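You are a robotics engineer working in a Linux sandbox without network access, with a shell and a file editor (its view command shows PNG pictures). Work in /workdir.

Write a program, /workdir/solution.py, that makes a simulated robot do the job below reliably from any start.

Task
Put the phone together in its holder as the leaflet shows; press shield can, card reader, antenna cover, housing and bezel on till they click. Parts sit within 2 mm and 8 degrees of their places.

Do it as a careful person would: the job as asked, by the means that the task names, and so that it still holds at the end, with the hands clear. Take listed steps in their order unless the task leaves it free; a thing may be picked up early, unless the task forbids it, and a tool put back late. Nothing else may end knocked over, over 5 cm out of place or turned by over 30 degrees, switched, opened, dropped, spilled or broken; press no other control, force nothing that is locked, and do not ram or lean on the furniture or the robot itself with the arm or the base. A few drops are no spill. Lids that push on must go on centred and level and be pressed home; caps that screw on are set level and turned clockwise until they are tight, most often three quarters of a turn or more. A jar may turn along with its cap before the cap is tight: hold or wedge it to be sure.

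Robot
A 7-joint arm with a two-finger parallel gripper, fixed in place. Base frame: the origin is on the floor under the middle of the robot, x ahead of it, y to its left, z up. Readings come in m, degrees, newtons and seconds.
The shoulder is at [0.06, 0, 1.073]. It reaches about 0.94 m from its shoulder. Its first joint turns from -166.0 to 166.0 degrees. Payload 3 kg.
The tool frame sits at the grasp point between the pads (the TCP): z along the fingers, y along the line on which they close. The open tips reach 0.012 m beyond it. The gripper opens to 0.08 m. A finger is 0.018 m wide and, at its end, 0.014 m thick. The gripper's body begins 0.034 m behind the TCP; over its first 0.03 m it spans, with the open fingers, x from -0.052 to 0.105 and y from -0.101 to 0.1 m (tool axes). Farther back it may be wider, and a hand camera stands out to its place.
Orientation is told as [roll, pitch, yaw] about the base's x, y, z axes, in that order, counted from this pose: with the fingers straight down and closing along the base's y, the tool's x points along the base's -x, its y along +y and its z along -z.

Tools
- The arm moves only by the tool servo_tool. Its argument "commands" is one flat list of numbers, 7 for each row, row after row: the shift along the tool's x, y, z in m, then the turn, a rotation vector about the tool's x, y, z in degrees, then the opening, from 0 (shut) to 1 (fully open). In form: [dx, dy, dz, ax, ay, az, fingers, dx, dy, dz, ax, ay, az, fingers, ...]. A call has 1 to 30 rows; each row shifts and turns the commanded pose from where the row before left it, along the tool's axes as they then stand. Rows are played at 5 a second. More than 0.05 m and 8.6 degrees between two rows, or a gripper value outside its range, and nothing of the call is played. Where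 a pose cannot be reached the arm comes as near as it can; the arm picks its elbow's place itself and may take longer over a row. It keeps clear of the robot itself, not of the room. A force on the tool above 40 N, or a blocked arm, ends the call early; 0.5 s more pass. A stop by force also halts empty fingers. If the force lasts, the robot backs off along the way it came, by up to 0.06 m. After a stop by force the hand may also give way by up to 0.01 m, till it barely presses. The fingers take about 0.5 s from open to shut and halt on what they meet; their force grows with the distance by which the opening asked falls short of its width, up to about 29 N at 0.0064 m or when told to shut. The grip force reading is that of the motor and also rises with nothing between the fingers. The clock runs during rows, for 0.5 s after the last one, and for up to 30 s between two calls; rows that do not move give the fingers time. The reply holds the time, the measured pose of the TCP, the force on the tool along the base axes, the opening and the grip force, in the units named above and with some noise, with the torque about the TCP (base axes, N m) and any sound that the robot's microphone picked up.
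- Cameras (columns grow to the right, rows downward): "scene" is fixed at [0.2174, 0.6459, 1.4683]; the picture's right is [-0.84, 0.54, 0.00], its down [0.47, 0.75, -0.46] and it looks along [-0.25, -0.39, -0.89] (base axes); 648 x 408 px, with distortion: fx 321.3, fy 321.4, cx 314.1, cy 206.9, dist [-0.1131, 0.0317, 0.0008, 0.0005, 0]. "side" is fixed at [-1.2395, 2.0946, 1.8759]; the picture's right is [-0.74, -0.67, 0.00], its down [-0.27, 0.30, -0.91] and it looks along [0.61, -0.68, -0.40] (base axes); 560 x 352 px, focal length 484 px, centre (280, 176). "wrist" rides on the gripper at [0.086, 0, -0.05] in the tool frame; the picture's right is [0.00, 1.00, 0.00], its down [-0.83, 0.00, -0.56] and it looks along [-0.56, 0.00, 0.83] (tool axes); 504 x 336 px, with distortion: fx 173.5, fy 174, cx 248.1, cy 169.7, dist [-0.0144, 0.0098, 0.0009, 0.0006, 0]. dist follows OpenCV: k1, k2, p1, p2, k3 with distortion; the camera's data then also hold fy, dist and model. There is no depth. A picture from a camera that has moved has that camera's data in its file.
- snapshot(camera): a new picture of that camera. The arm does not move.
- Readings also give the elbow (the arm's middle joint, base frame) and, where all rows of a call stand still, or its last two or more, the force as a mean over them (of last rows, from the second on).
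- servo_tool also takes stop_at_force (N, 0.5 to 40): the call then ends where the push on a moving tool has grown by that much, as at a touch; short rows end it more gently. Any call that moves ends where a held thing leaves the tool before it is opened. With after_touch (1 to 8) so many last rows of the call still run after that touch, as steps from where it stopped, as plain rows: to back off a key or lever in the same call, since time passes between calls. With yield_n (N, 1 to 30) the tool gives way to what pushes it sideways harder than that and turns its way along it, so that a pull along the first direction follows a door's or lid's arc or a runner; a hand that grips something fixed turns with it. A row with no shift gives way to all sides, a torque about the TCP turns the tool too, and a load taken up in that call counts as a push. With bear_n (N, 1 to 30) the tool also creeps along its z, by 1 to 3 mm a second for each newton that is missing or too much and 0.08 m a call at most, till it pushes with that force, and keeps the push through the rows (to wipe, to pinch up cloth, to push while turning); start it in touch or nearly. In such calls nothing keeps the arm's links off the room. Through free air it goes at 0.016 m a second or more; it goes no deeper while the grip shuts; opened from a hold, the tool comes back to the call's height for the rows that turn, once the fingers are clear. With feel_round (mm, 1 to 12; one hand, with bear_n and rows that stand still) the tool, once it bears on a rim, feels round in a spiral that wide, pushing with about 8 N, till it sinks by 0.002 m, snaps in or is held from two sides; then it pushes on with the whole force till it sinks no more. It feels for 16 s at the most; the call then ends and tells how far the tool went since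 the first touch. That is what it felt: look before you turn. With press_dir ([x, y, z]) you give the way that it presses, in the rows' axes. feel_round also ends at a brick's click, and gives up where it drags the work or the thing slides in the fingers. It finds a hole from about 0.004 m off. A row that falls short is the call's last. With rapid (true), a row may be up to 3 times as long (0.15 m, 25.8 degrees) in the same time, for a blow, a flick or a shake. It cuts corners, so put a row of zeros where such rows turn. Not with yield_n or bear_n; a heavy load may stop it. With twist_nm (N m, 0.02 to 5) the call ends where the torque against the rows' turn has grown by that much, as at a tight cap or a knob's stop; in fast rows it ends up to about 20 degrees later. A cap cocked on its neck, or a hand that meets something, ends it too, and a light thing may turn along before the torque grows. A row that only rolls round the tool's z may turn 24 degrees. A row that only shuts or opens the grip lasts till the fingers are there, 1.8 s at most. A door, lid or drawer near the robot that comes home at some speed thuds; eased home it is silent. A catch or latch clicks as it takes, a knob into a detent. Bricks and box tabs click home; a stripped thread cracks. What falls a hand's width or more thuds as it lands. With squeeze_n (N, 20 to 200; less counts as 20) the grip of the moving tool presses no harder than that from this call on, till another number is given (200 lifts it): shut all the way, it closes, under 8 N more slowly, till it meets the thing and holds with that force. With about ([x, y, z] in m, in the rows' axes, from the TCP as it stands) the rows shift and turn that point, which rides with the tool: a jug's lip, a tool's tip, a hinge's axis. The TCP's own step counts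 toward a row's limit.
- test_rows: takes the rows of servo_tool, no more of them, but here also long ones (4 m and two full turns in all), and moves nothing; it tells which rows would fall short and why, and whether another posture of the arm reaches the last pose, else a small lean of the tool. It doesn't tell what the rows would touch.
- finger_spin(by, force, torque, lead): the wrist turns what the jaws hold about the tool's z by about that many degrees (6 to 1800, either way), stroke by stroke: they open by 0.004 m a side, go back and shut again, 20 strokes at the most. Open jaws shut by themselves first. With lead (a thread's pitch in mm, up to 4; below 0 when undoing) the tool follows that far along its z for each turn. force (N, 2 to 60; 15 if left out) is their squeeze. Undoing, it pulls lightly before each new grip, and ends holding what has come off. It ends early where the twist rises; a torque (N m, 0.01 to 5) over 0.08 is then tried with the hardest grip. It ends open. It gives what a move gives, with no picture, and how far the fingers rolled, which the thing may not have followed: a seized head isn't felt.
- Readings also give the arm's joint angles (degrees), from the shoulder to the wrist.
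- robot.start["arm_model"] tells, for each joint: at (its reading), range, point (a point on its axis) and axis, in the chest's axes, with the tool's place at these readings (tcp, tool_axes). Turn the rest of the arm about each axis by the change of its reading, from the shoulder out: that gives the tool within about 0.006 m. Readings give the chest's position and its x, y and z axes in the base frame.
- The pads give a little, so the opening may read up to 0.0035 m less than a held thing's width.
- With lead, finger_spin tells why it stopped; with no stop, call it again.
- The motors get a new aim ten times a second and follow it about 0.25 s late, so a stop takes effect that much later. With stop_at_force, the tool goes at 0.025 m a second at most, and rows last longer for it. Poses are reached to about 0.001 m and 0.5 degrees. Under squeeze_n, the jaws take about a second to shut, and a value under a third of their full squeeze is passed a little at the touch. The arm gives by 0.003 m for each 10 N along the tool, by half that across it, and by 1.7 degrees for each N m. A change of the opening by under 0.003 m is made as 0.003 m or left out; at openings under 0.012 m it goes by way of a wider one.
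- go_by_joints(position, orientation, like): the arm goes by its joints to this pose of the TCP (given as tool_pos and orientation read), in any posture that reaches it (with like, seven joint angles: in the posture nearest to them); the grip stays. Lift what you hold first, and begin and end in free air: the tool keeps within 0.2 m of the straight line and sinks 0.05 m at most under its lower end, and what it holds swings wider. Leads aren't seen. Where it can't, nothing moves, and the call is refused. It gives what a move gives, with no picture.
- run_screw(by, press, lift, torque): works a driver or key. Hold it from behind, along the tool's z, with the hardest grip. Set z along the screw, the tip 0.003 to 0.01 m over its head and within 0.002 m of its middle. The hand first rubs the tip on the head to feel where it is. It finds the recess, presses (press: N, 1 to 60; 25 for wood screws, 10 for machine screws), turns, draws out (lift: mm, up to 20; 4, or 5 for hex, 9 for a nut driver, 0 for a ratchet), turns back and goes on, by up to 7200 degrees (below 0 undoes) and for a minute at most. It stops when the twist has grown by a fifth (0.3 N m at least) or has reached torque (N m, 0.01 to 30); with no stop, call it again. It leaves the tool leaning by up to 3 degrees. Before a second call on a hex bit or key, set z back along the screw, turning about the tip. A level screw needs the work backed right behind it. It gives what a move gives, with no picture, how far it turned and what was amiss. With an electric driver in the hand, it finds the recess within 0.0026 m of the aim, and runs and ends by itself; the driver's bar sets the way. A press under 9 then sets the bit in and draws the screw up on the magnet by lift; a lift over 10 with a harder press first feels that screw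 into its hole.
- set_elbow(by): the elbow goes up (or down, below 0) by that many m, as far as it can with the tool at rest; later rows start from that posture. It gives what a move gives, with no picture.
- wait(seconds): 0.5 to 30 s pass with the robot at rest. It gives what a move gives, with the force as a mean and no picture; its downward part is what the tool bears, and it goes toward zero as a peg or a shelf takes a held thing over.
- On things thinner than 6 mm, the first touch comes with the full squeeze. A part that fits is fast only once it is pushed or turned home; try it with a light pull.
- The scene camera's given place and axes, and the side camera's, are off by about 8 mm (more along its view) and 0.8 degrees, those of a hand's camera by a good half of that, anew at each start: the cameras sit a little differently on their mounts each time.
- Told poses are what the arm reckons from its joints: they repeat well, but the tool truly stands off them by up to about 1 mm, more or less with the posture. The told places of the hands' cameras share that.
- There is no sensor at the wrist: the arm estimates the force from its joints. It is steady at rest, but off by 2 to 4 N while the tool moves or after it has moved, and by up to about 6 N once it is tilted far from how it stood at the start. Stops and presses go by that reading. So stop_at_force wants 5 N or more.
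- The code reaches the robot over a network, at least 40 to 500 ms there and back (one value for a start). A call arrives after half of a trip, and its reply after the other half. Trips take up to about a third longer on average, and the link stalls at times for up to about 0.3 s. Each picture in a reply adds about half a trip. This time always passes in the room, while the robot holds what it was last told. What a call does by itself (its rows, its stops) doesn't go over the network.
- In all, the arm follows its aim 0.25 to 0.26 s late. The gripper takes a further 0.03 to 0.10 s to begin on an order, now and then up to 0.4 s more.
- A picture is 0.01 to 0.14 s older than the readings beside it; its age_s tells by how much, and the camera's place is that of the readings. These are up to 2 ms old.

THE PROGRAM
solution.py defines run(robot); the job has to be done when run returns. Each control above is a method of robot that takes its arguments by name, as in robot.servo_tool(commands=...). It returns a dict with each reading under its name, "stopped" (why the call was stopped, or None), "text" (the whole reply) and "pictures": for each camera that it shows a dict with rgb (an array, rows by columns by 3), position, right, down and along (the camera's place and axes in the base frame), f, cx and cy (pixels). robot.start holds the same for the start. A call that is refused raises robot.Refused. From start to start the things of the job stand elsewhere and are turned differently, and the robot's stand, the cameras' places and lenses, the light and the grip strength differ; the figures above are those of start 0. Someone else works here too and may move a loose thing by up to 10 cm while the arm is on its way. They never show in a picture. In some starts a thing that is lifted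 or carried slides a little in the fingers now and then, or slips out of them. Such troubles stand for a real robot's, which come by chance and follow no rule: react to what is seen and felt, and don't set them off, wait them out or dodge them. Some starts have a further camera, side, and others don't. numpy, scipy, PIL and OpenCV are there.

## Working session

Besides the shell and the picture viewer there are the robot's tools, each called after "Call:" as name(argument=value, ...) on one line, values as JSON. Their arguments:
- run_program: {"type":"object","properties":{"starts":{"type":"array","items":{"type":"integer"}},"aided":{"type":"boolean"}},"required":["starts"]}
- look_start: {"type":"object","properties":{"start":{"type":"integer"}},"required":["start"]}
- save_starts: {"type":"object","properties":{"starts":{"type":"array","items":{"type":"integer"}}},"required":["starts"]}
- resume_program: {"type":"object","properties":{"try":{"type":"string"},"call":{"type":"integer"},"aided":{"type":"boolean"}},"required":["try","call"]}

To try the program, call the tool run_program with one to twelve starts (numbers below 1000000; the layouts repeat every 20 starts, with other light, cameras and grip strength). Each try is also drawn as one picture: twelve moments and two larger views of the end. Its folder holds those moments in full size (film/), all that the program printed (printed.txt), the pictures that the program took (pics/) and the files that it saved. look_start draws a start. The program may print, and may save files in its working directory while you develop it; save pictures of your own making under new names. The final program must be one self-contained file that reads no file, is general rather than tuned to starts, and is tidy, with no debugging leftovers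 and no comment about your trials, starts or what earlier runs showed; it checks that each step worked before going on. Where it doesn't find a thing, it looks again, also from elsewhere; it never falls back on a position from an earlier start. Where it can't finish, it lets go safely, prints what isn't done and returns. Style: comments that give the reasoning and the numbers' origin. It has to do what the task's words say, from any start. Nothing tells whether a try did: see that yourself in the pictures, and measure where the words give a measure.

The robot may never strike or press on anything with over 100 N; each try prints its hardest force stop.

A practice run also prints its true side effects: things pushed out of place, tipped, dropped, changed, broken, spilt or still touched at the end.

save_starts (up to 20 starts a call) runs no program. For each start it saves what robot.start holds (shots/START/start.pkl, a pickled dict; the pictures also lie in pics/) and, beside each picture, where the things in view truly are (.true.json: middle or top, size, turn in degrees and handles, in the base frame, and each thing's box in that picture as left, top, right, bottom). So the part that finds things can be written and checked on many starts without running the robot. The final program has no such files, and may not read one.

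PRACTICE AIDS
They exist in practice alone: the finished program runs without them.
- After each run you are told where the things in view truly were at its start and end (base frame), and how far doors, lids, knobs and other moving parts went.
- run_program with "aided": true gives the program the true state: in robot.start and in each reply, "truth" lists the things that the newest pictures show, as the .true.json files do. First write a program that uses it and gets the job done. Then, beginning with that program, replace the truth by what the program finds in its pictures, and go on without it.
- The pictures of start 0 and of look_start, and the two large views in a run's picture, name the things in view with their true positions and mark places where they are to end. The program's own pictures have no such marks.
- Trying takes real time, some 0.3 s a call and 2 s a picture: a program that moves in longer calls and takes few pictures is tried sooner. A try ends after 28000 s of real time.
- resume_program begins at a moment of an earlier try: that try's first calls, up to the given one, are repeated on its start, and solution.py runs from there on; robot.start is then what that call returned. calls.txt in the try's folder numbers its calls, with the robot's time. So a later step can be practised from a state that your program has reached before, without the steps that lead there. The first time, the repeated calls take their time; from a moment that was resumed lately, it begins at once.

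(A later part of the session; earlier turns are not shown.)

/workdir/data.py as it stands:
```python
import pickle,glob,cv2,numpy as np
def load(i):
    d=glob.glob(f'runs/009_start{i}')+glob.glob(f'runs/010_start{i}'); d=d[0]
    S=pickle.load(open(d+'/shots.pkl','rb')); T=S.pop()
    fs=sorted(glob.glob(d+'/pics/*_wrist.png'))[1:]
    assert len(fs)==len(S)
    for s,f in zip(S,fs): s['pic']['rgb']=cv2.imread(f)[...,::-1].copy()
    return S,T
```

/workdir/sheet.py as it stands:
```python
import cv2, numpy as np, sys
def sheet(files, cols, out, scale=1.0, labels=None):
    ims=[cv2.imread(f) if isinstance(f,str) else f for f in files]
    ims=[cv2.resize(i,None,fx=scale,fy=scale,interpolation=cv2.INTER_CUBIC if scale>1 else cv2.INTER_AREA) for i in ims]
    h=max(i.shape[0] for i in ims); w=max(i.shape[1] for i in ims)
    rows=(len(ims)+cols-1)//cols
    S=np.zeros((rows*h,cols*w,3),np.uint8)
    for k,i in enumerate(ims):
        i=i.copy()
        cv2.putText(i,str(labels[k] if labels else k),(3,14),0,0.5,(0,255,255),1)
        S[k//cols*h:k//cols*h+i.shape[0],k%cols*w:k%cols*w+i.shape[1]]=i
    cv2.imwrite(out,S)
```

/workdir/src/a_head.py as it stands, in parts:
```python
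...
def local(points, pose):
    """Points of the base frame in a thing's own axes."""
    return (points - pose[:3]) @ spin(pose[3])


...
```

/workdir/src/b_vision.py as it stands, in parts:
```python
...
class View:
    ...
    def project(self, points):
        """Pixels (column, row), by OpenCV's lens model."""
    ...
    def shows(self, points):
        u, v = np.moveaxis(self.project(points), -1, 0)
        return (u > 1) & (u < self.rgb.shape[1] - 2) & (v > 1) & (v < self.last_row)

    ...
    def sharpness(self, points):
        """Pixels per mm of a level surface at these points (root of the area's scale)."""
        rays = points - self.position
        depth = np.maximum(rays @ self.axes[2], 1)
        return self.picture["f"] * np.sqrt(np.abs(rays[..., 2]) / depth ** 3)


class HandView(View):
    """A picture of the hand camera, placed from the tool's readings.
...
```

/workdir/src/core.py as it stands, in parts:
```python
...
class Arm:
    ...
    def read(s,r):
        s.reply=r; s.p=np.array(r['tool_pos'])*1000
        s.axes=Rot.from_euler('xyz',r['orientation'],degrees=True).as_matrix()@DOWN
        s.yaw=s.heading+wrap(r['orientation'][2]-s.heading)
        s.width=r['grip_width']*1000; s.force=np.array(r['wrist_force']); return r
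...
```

```bash
cd /workdir && cat > t5.py <<'E'
import time,pickle,sys
exec(open('src/a_head.py').read()+open('src/b_vision.py').read()+open('src/b_survey.py').read())
from data import load
from sheet import sheet
def zoom(v,c,half=22,k=5):
    u,w=v.project(np.array(c,float)).astype(int); u=int(np.clip(u,half,503-half)); w=int(np.clip(w,half,335-half))
    return cv2.resize(np.uint8(v.rgb[w-half:w+half,u-half:u+half,::-1]),None,fx=k,fy=k,interpolation=cv2.INTER_CUBIC)
CAL=pickle.load(open('cal20b.pkl','rb')); ims=[];L=[]
D={**pickle.load(open('sv0.pkl','rb')),**pickle.load(open('sv1.pkl','rb'))}
cases=[(6,'small camera'),(7,'main camera'),(9,'earpiece'),(7,'antenna cover')]
for nm in('shield can','earpiece','small camera'):
    r=[]
    for n in range(20):
        true,c,per=D[n,nm]; ok=[e*k for q,e,k in c if np.hypot(*(q[:2]-true[:2]))<2.5]
        if ok: r.append((max(ok),n))
    cases+=[(n,nm) for _,n in sorted(r)[:2]]
for n,nm in cases:
    S,T=load(n); m,fr=CAL[n]; true=D[n,nm][0]
    V=[HandView(s['pic'],s['p']*1000,s['R'],m) for s in S if s['tag']=='survey']
    V=sorted(V,key=lambda v:-v.sharpness(true[:3])*v.shows(true[:3]))[:3]
    for v in V: ims.append(zoom(v,true[:3])); L.append(f'{n} {nm} {v.sharpness(true[:3]):.1f} {v.shows(true[:3])}')
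    print(n,nm,local(true[:3],fr).round())
sheet(ims,9,'v/a.png',0.95,L)
E
python3 t5.py
```

```text
6 small camera [-166.  104.    0.]
7 main camera [207. -56.   0.]
9 earpiece [ -7. 122.   0.]
7 antenna cover [ -35. -113.    0.]
16 shield can [ 163. -111.    0.]
11 shield can [ 149. -116.    0.]
14 earpiece [208. 118.   0.]
3 earpiece [ -3. 119.   0.]
7 small camera [  26. -118.    0.]
15 small camera [138. 114.   0.]
```

View /workdir/v/a.png

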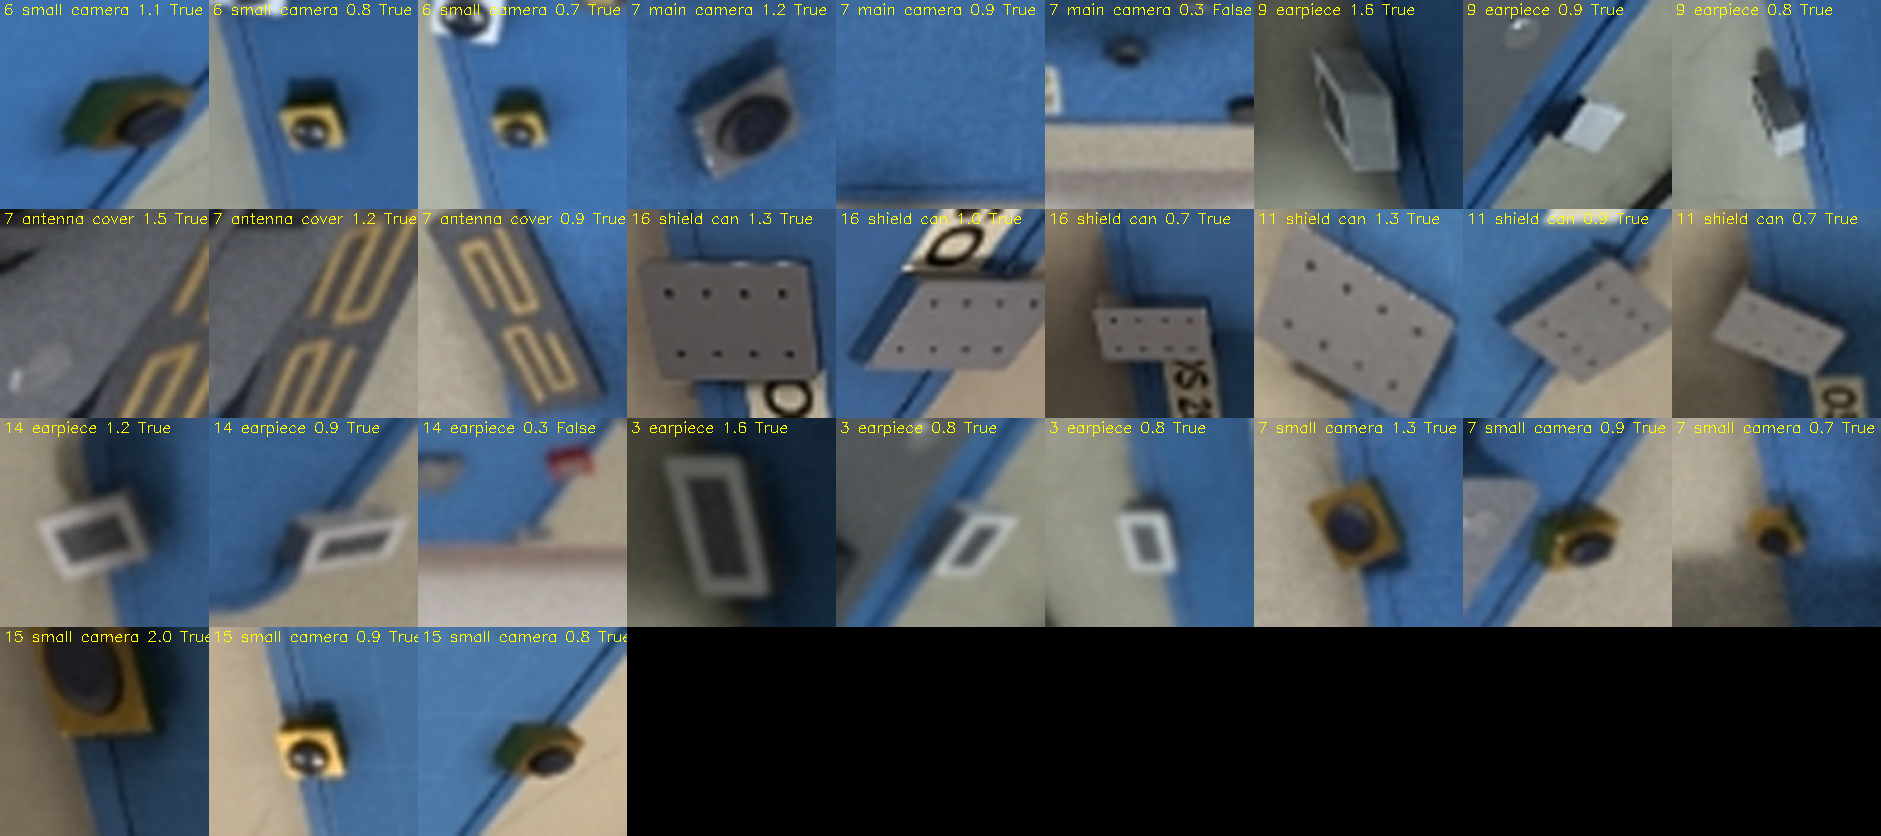

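```bash
cd /workdir; ls; ls src; cat src/a_head.py
```

```text
base.py
cal1.py
cal2.npy
cal2.py
cal20.pkl
cal20b.pkl
cal3.py
cal4.py
cal5.npy
data.py
ex1.py
ex2.py
ex3.py
ex4.py
ex5.py
ex6.py
f1.py
geo.py
k1.py
l1.py
lay.py
o1.py
o2.py
pics
refine.py
runs
sheet.py
shots
show.py
show2.py
show3.py
solution.py
src
start0
sv0.pkl
sv1.pkl
t1.py
t2.py
t3.py
t4.py
t5.py
v
vis0.py
a_head.py
b_survey.py
b_vision.py
core.py
e1.py
e2.py
"""Assemble the phone in its holder, step by step as the leaflet shows.

The hand camera is calibrated on the phone frame's gold dots, the loose parts are
found by their outlines and markings, and each is gripped, lowered by touch into
its place, checked and, where the task says so, pressed till it clicks.

Units are mm, degrees and newtons. A pose is (x, y, z of the underside, yaw).
"""
import itertools
from dataclasses import dataclass

import cv2
import numpy as np
from scipy.optimize import least_squares
from scipy.spatial.transform import Rotation

UP = np.array([0.0, 0.0, 1.0])
DOWN = np.diag([-1.0, 1.0, -1.0])  # the tool's axes at roll = pitch = yaw = 0

# ---------------------------------------------------------------- the things
# Sizes were measured in rectified pictures of the hand camera, heights by touch.
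# They are given in the phone frame's axes: origin in its middle, y to the cameras.
MAT, MAT_THICKNESS = (460, 240), 7
PLATE, PLATE_TOP = (96, 176), 18  # the holder's base plate, centred on the mat
DECK = 27.0  # the floor of the frame's pockets, above the mat
PHONE, PHONE_TOP = (60, 130), 43  # the finished phone, above the mat
GOLD_DOTS = np.array([[x, y, DECK] for x in (-25.6, 25.6) for y in (19, -37)])

# Typical colours in the hand camera; only their differences within a part count.
SILVER, WHITE, GREY, BLACK = (125, 124, 120), (185, 182, 176), (85, 85, 85), (42, 42, 44)
GOLD, ORANGE, RED = (140, 115, 55), (160, 84, 42), (138, 49, 46)
GREEN, BLUE, NAVY = (40, 93, 63), (44, 75, 125), (31, 32, 42)


@dataclass(frozen=True)
class Patch:
    """A level rectangle with rounded corners, or a disc, seen on top of a thing."""
    x: float
    y: float
    width: float
    length: float
    z: float
    colour: tuple = GREY
    radius: float = 0.6


def disc(x, diameter, z, colour):
    return Patch(x, 0, diameter, diameter, z, colour, diameter / 2)


@dataclass(frozen=True)
class Part:
    name: str
    patches: tuple  # the outline first, then the markings from below upward
    period: int  # it looks the same after a turn by this much
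    seat: tuple  # its middle in the frame, and its underside above the deck
    axis: int  # the fingers close along its x (0) or y (1): there they have room at the seat
    tip: float  # fingertips above its underside: just clear of the ribs round its seat
    shifts: tuple = (0,)  # where the fingers may sit along its other axis, best first
    clicks: bool = False

    @property
    def size(self):
        return np.array([self.patches[0].width, self.patches[0].length])

    @property
    def height(self):
        return max(patch.z for patch in self.patches)


PARTS = (
    Part("small camera", (Patch(0, 0, 11, 11, 5.9, GOLD), disc(0, 8, 8, BLACK)),
         90, (-1.2, 52.5, 0), 1, 2.6, (0, 2.5, -2.5)),
    Part("main camera", (Patch(0, 0, 14, 14, 5.8, SILVER), disc(0, 10.4, 8, BLACK)),
         90, (-16.5, 52.5, 0), 1, 2.6, (0, -2.5)),
    Part("earpiece", (Patch(0, 0, 16, 10, 6, WHITE), Patch(0, 0, 11.6, 5.6, 6, GREY)),
         180, (15.6, 52.5, 0), 1, 2.6, (0, 3)),
    Part("charging port", (Patch(0, 0, 12, 18, 5, BLUE), Patch(0, -5, 9, 8, 5, SILVER),
                           Patch(0, 5.2, 7.2, 3.2, 5, GOLD)),
         360, (4.6, -48.5, 0), 1, 2.3, (0, 3, -3)),
    Part("loudspeaker", (Patch(0, 0, 20, 18, 5.5, BLACK), Patch(0, 0, 15.3, 12.3, 5.5, SILVER)),
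         180, (-14, -48.5, 0), 1, 2.5, (0, -3)),
    Part("haptic motor", (Patch(0, 0, 9, 18, 5.5, ORANGE), Patch(0, 0, 5.2, 12, 5.5, SILVER)),
         180, (17.7, -48.5, 0), 1, 2.5, (3.5,)),
    Part("antenna cover", (Patch(0, 0, 48, 18, 4, GREY),
                           Patch(-10.8, 4.2, 18.4, 1.4, 4, GOLD), Patch(10.8, -4.2, 18.4, 1.4, 4, GOLD),
                           Patch(-10.9, -4.2, 14, 1.4, 4, GOLD), Patch(10.9, 4.2, 14, 1.4, 4, GOLD)),
         180, (0, -48.5, 5.5), 1, 0.8, (0, 5, -5), True),
    Part("main board", (Patch(0, 0, 50, 22, 3.6, GREEN), Patch(-10, 0, 23.4, 15.6, 6.2, SILVER, 1.5),
                        Patch(-13, 0, 11.8, 11.8, 6.2, BLACK), Patch(-2.6, 0, 5.8, 8.8, 6.2, BLACK)),
         360, (0, 31.5, 0), 0, 1.2, (0, -3)),
    Part("shield can", (Patch(0, 0, 27, 19, 4.4, SILVER),),
         180, (-10, 31.5, 3.8), 0, 1.1, (0, -3), True),
    Part("card reader", (Patch(0, 0, 16, 17, 4.2, RED), Patch(0, 0, 11.4, 12.4, 4.2, SILVER)),
         180, (14.5, 31.5, 3.8), 1, 1.1, (0, 2.5), True),
    Part("pouch battery", (Patch(0, 0, 48, 52, 7.5, BLACK), Patch(0, 21.2, 44.2, 6, 7.5, GOLD),
                           Patch(0, -15.5, 27, 7.8, 7.5, WHITE)),
         360, (0, -9, 0), 0, 2.8, (0, 6, -6)),
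    Part("back housing", (Patch(0, 0, 60, 130, 14, ORANGE, 10), Patch(-8.5, 52.5, 29.5, 14.3, 14, NAVY)),
         360, (0, 0, -2.3), 0, 3.0, (0, 10, -10), True),
    Part("camera bezel", (Patch(0, 0, 35, 20, 5.6, BLACK, 4),
                          disc(-7.3, 13, 5.6, SILVER), disc(-7.3, 10.8, 5.6, NAVY),
                          disc(7.7, 9.6, 5.6, SILVER), disc(7.7, 7.6, 5.6, NAVY)),
         360, (-8.5, 52.5, 10.3), 1, 1.4, (0, 5, -5), True),
)

# The mat, the plate and the frame's two big pockets (painted 1 mm inside their ribs).
HOLDER = (Patch(0, 0, *MAT, 0, radius=15), Patch(0, 0, *PLATE, PLATE_TOP, radius=6),
          Patch(0, 31.5, 48, 20, DECK), Patch(0, -9, 46, 50, DECK))

# The leaflet is 420 wide and leans back; its orange drawings of the phone are given as
# (x, distance up the sheet, half width, half length, slant) from the middle of its foot.
LEAFLET_HALF_WIDTH, LEAFLET_LEAN = 210, 29
LEAFLET_DRAWINGS = ((-27, 49, 17, 31, -25), (125, 44, 15, 29, 0), (151, 133, 13, 25, -22),
                    (-150, 25, 30, 12, 0))


# ---------------------------------------------------------------- geometry
def spin(degrees):
    """The turn about the vertical."""
    c, s = np.cos(np.radians(degrees)), np.sin(np.radians(degrees))
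    return np.array([[c, -s, 0], [s, c, 0], [0, 0, 1.0]])


def wrap(degrees, period=360):
    return (degrees + period / 2) % period - period / 2


def placed(points, poses):
    """A thing's own points in the base frame; with many poses, one set for each."""
    points, poses = np.asarray(points, float), np.asarray(poses, float)
    poses = poses.reshape(poses.shape[:-1] + (1,) * (points.ndim - 1) + (4,))
    c, s = np.cos(np.radians(poses[..., 3])), np.sin(np.radians(poses[..., 3]))
    x, y, z = np.moveaxis(points, -1, 0)
    return np.stack([c * x - s * y, s * x + c * y, z + 0 * c], -1) + poses[..., :3]


def local(points, pose):
    """Points of the base frame in a thing's own axes."""
    return (points - pose[:3]) @ spin(pose[3])


def lattice(*ranges):
    return np.stack(np.meshgrid(*ranges, indexing="ij"), -1).reshape(-1, len(ranges))
```

```bash
cd /workdir; cat src/b_vision.py src/b_survey.py
```

```text
# ---------------------------------------------------------------- pictures
class View:
    """A picture together with the place and axes of its camera."""

    def __init__(self, picture):
        self.picture = picture
        self.rgb = picture["rgb"].astype(np.float32)
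        smooth = cv2.GaussianBlur(self.rgb, (0, 0), 0.6)
        self.du, self.dv = cv2.Scharr(smooth, -1, 1, 0) / 32, cv2.Scharr(smooth, -1, 0, 1) / 32
        self.position = np.array(picture["position"]) * 1000
        self.axes = np.array([picture["right"], picture["down"], picture["along"]], float)
        self.last_row = len(self.rgb) - 2

    def project(self, points):
        """Pixels (column, row), by OpenCV's lens model."""
        lens = self.picture
        x, y, depth = np.moveaxis((points - self.position) @ self.axes.T, -1, 0)
        # Far outside the picture the model folds back, so such rays are held at its rim.
        x, y = (np.clip(a / np.maximum(depth, 1e-3), -1.7, 1.7) for a in (x, y))
        k1, k2, p1, p2, k3 = lens.get("dist", np.zeros(5))
        r2 = x * x + y * y
        gain = 1 + r2 * (k1 + r2 * (k2 + r2 * k3))
        u = x * gain + 2 * p1 * x * y + p2 * (r2 + 2 * x * x)
        v = y * gain + 2 * p2 * x * y + p1 * (r2 + 2 * y * y)
        return np.stack([u * lens["f"] + lens["cx"], v * lens.get("fy", lens["f"]) + lens["cy"]], -1)

    def shows(self, points):
        u, v = np.moveaxis(self.project(points), -1, 0)
        return (u > 1) & (u < self.rgb.shape[1] - 2) & (v > 1) & (v < self.last_row)

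    def sample(self, image, points):
        """An image of this view's size, read where the points appear."""
        pixels = self.project(points).astype(np.float32)
        values = cv2.remap(image, pixels.reshape(len(pixels), -1, 2), None, cv2.INTER_CUBIC)
        return values.reshape(pixels.shape[:-1] + image.shape[2:])

    def sharpness(self, points):
        """Pixels per mm of a level surface at these points (root of the area's scale)."""
        rays = points - self.position
        depth = np.maximum(rays @ self.axes[2], 1)
        return self.picture["f"] * np.sqrt(np.abs(rays[..., 2]) / depth ** 3)


class HandView(View):
    """A picture of the hand camera, placed from the tool's readings.

    The camera's own told place is offset against the told TCP, and it is the TCP
    that has to get there. The mount is 3 shifts and 3 turns off the nominal one.
    """
    PLACE = np.array([86.0, 0, -50])
    AXES = np.array([[0, 1, 0], [-0.829, 0, -0.5592], [-0.5592, 0, 0.829]])
    FINGER_EDGE = np.array([11.0, 0, 14])  # tool axes: 2 mm outside the tips' near edge

    def __init__(self, picture, tcp, tool_axes, mount):
        super().__init__(picture)
        self.tcp, self.tool_axes = tcp, tool_axes
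        self.remount(mount)

    def remount(self, mount):
        self.position = self.tcp + self.tool_axes @ (self.PLACE + mount[:3])
        self.axes = Rotation.from_rotvec(mount[3:6], degrees=True).as_matrix() @ self.AXES @ self.tool_axes.T
        self.last_row = self.project(self.tcp + self.tool_axes @ self.FINGER_EDGE)[1]
        return self

    def gold_dot(self, point, reach):
        """The pixel of the gold dot (2.5 across) within reach of this point, or None."""
        u, v = self.project(point).astype(int)
        scale = self.sharpness(point)
        half = int(reach * scale) + 2
        if min(u, v) < half or u + half >= self.rgb.shape[1] or v > self.last_row - 3:
            return None
        red, green, blue = np.moveaxis(self.rgb[v - half:v + half + 1, u - half:u + half + 1], -1, 0)
        yellow = (red + green) / 2 - blue
        yellow -= np.median(yellow)
        smooth = cv2.GaussianBlur(yellow, (0, 0), 1)
        if smooth.max() < 8:  # twice what grain gives on the grey frame
            return None
        rows, columns = np.indices(yellow.shape)
        row, column = np.unravel_index(smooth.argmax(), smooth.shape)
        weight = np.clip(yellow - smooth.max() / 4, 0, None)
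        weight *= np.hypot(rows - row, columns - column) < 2 * scale + 2
        return np.array([u + (weight * columns).sum() / weight.sum(), v + (weight * rows).sum() / weight.sum()]) - half


def outline(patches, piece=3.0):
    """The patches' edges as short pieces of four points each, and their directions."""
    along = (np.arange(4) + 0.5) / 4
    points, directions = [], []
    for patch in patches:
        if patch.radius * 2 == patch.width:
            angle = np.pi / 4 * (np.arange(8)[:, None] + along)
            way = np.stack([np.cos(angle), np.sin(angle), 0 * angle], -1)
            points.append(way * patch.radius + (patch.x, patch.y, patch.z))
            directions.append(np.cross(UP, way))
            continue
        for side in range(4):
            span, across = (patch.width, patch.length)[::-1 if side % 2 else 1]
            span -= 2 * patch.radius
            if span < 2:
                continue
            count = max(1, round(span / piece))
            run = ((np.arange(count)[:, None, None] + along[:, None]) / count - 0.5) * span
            way, inward = spin(90 * side).T[:2]
            points.append(run * way - inward * across / 2 + (patch.x, patch.y, patch.z))
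            directions.append(np.broadcast_to(way, points[-1].shape))
    return np.concatenate(points), np.concatenate(directions)


def edge_score(view, edges, poses):
    """How well the picture's edges follow these, for each of some nearby poses.

    The colour step across each piece counts with either sign, as glare can turn it
    round, and by its logarithm, so that one hard shadow cannot outvote faint edges.
    """
    points, directions = edges
    middle = poses.mean(0)
    way = view.project(placed(points + directions / 10, middle)) - view.project(placed(points, middle))
    way /= np.linalg.norm(way, axis=-1, keepdims=True) + 1e-9
    spots = placed(points, poses)
    step = view.sample(view.du, spots) * way[..., 1:] - view.sample(view.dv, spots) * way[..., :1]
    return np.log1p(np.linalg.norm(step.mean(-2), axis=-1) / 4).mean(-1)


def climb(score, pose, reach, step, rounds=4):
    """The best pose within reach: tried all over in steps, then in ever finer ones."""
    pose, reach, step = (np.array(a, float) for a in (pose, reach, step))
    for _ in range(rounds):
        tries = pose + lattice(*(np.arange(-n, n + 1) * s for n, s in zip(np.round(reach / step), step)))
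        scores = np.concatenate([score(some) for some in np.array_split(tries, len(tries) // 400 + 1)])
        pose, reach, step = tries[scores.argmax()], step * (reach > 0), step / 2
    return pose, scores.max()


def fit_edges(views, edges, pose, reach, turn, rise=0):
    """The pose near this one at which the edges fit best, and their score."""
    pixel = 1 / max(view.sharpness(pose[:3]) for view in views)  # an edge's peak is about this wide
    radius = np.abs(edges[0][..., :2]).max()
    return climb(lambda poses: np.mean([edge_score(view, edges, poses) for view in views], 0), pose,
                 (reach, reach, rise, turn), (pixel, pixel, 2 * pixel, min(3, np.degrees(pixel / radius))))


def find_mat(views):
    """The mat's rough pose, from where the pictures show its blue; None if they don't."""
    cell = 12.0
    xs = np.arange(-1100, 1101, cell)
    ring = lattice(*[np.arange(-25, 26) * cell] * 2, [0])
    masks = []
    for view in views:
        red, green, blue = np.moveaxis(view.rgb, -1, 0)
        # The mat has (B - R) / (B + R) near 0.45; the room's dark blue is much dimmer.
        masks.append(np.float32((blue - red > 0.22 * (blue + red)) & (green > red) & (blue > 50)))
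    best, pose = 0, None
    for z in np.arange(600, 961, 15.0):  # from a low table to a high bench
        points = lattice(xs, xs, [z]).reshape(len(xs), len(xs), 3)
        votes = sum((view.sample(mask, points) - 0.3) * view.shows(points) for view, mask in zip(views, masks))
        for yaw in range(0, 180, 6):
            own = np.abs(ring @ spin(yaw))[:, :2] * 2
            on_mat, near, on_plate = ((own < size).all(1) for size in (MAT, np.add(MAT, 80), PLATE))
            kernel = 2.0 * on_mat - near - 2.0 * on_plate
            fit = cv2.filter2D(votes.astype(np.float32), -1, kernel.reshape(51, 51) / on_mat.sum())
            if fit.max() > best:
                best, pose = fit.max(), np.r_[points.reshape(-1, 3)[fit.argmax()], yaw]
    return pose, best


def find_leaflet(views, mat):
    """The pose of the leaflet's foot beyond the mat, and how well its drawings show."""
    rim = np.array([[x, y, 0] for x in (-1, 0, 1) for y in (-1, -0.5, 0, 0.5, 1) if max(abs(x), abs(y)) == 1])
    inside, outside = (np.concatenate([(rim * (w + grow, h + grow, 0)) @ spin(slant).T + (x, y, 0)
                                       for x, y, w, h, slant in LEAFLET_DRAWINGS]) for grow in (-5, 6))
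    tilt = Rotation.from_euler("x", 90 - LEAFLET_LEAN, degrees=True)
    inside, outside = tilt.apply(inside), tilt.apply(outside)
    masks = [np.float32(view.rgb[..., 0] > 1.6 * view.rgb[..., 2] + 10) for view in views]

    def in_base(poses):
        return np.c_[placed(poses[:, :3], mat), poses[:, 3] + mat[3]]

    def score(poses):
        return np.mean([view.sample(mask, placed(inside, in_base(poses)))
                        - view.sample(mask, placed(outside, in_base(poses)))
                        for view, mask in zip(views, masks)], (0, 2))

    pose, fit = climb(score, (0, 220, -MAT_THICKNESS, 0), (250, 110, 0, 25), (8, 8, 1, 3), 3)
    return in_base(pose[None])[0], fit


def calibrate(views, mount, frame):
    """Mount and frame pose that explain the gold dots in all views; and the fit's quality.

    Views from several headings tell the two apart. The frame's height is taken as given.
    """
    def dots(x):
        return placed(GOLD_DOTS, (x[6], x[7], frame[2], x[8]))

    def misses(x):
        return np.concatenate([view.remount(x).project(dots(x)[i]) - pixel for view, i, pixel in seen])

    x = np.r_[mount, frame[[0, 1, 3]]]
    for reach in (12, 4):
        seen = [(view, i, view.remount(x).gold_dot(dot, reach)) for view in views for i, dot in enumerate(dots(x))]
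        seen = [sighting for sighting in seen if sighting[2] is not None]
        if len(seen) < 12:
            return mount, frame, 0
        x = least_squares(misses, x, loss="soft_l1", f_scale=0.3).x
    good = (np.hypot(*misses(x).reshape(-1, 2).T) < 1).sum()
    return x[:6], np.array([x[6], x[7], frame[2], x[8]]), good


def swatches(patches):
    """Points spread over the patches and the mat round them; their colours and weights."""
    body = patches[0]
    patches = (Patch(0, 0, body.width + 5, body.length + 5, body.z, BLUE),) + patches
    step = max(0.6, body.length / 40)
    points = lattice(*(np.arange(-n, n + 1) * step for n in (patches[0].width // (2 * step),
                                                             patches[0].length // (2 * step))))
    owner = np.full(len(points), -1)
    for i, patch in enumerate(patches):
        beyond = np.abs(points - (patch.x, patch.y)) - (patch.width / 2, patch.length / 2) + patch.radius
        distance = np.hypot(*np.maximum(beyond, 0).T) + np.minimum(beyond.max(1), 0) - patch.radius
        owner[distance < 0.5] = -1  # blurred with the neighbour
        owner[distance < -0.4] = i
    points, owner = points[owner >= 0], owner[owner >= 0]
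    weights = np.where(owner == 0, 0.5, 1) / np.bincount(owner)[owner]
    return (np.c_[points, [patches[i].z for i in owner]], np.array([patches[i].colour for i in owner], float),
            weights / weights.sum())


def colour_score(view, swatch, pose):
    """Correlation of seen and known colours: blind to shade (a factor) and glare (an offset)."""
    points, known, weights = swatch
    seen = view.sample(view.rgb, placed(points[None], pose))[0]
    seen, known = ((c - (weights @ c).mean()) * np.sqrt(weights)[:, None] for c in (seen, known))
    return (seen * known).sum() / (np.linalg.norm(seen) * np.linalg.norm(known) + 1e-9)


class Survey:
    """Several views of the mat and its surroundings, in which to search for parts."""
    XS, YS = np.arange(-320, 321.0), np.arange(-200, 181.0)  # the mat and 60 to 90 mm round it

    def __init__(self, views, frame):
        self.views, self.frame, self.levels = views, frame, {}

    def visible(self, view, points):
        """Which of these points, in the frame's axes, the view shows past the holder."""
        eye = local(view.position, self.frame)
        clear = view.shows(placed(points, self.frame))
        for size, top in ((PLATE, PLATE_TOP), (PHONE, PHONE_TOP)):
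            for z in (points[..., 2:], top):
                passing = points + (eye - points) * (z - points[..., 2:]) / (eye[2] - points[..., 2:])
                clear &= (np.abs(passing[..., :2]) * 2 > size).any(-1)
        return clear

    def level(self, z):
        """A map of the edges at this height: strength times (cos, sin) of twice their angle."""
        if z not in self.levels:
            points = lattice(self.XS, self.YS, [z]).reshape(len(self.XS), len(self.YS), 3)
            spots = placed(points, self.frame)
            total, weights = 0, 1e-3
            for view in self.views:
                above = view.sample(view.rgb, spots)
                dx, dy = cv2.Scharr(above, -1, 0, 1) / 32, cv2.Scharr(above, -1, 1, 0) / 32
                power = (dx * dx + dy * dy).sum(-1) + 1e-6
                edges = np.stack([(dx * dx - dy * dy).sum(-1), 2 * (dx * dy).sum(-1)], -1)
                weight = view.sharpness(spots) ** 4 * self.visible(view, points)
                total = total + edges * (weight * np.log1p(np.sqrt(power) / 4) / power)[..., None]
                weights = weights + weight
            self.levels[z] = (total / weights[..., None]).astype(np.float32)
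        return self.levels[z]

    def peaks(self, part, count):
        """The poses at which the part's edges match the map best."""
        points, directions = (a.reshape(-1, 3) for a in outline(part.patches))
        radius = int(np.hypot(*part.size) / 2) + 2
        edges = np.pad(self.level(round(np.median(points[:, 2]) / 2) * 2), ((radius,) * 2, (radius,) * 2, (0, 0)))
        best, yaws = np.zeros((2, len(self.XS), len(self.YS)), np.float32)
        # The step moves the far corner by 1.4 mm.
        for yaw in np.linspace(0, part.period, int(part.period * radius / 80), endpoint=False):
            angle = 2 * (np.arctan2(directions[:, 1], directions[:, 0]) + np.radians(yaw + 90))
            cells = np.round(points @ spin(yaw).T).astype(int) + radius
            kernel = np.zeros((2 * radius + 1, 2 * radius + 1, 2), np.float32)
            np.add.at(kernel, (cells[:, 0], cells[:, 1]), np.c_[np.cos(angle), np.sin(angle)] / len(points))
            match = cv2.matchTemplate(edges, kernel, cv2.TM_CCORR)
            yaws[match > best] = yaw
            best = np.maximum(best, match)
        for _ in range(count):
            i, j = np.unravel_index(best.argmax(), best.shape)
            yield np.r_[placed((self.XS[i], self.YS[j], 0), self.frame), self.frame[3] + yaws[i, j]]
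            cv2.circle(best, (int(j), int(i)), 6, 0, -1)

    def judge(self, part, pose, reach=1.2, turn=3):
        """The part's best pose near this one, and how much it looks like the part there."""
        edges, swatch = outline(part.patches), swatches(part.patches)
        spots = local(placed(edges[0], pose), self.frame)
        share = [self.visible(view, spots).mean() ** 4 * view.sharpness(pose[:3]) for view in self.views]
        views = [self.views[i] for i in np.argsort(share)[::-1][:3] if share[i] > 0.6 * max(share)]
        if not views:
            return pose, 0, 0
        turns = range(0, part.period, 90)
        fits = [fit_edges(views, edges, pose + (0, 0, 0, quarter), reach, turn) for quarter in turns]
        rated = [(pose, sharp, np.mean([colour_score(view, swatch, pose) for view in views])) for pose, sharp in fits]
        return max(rated, key=lambda r: r[1] + r[2])
```

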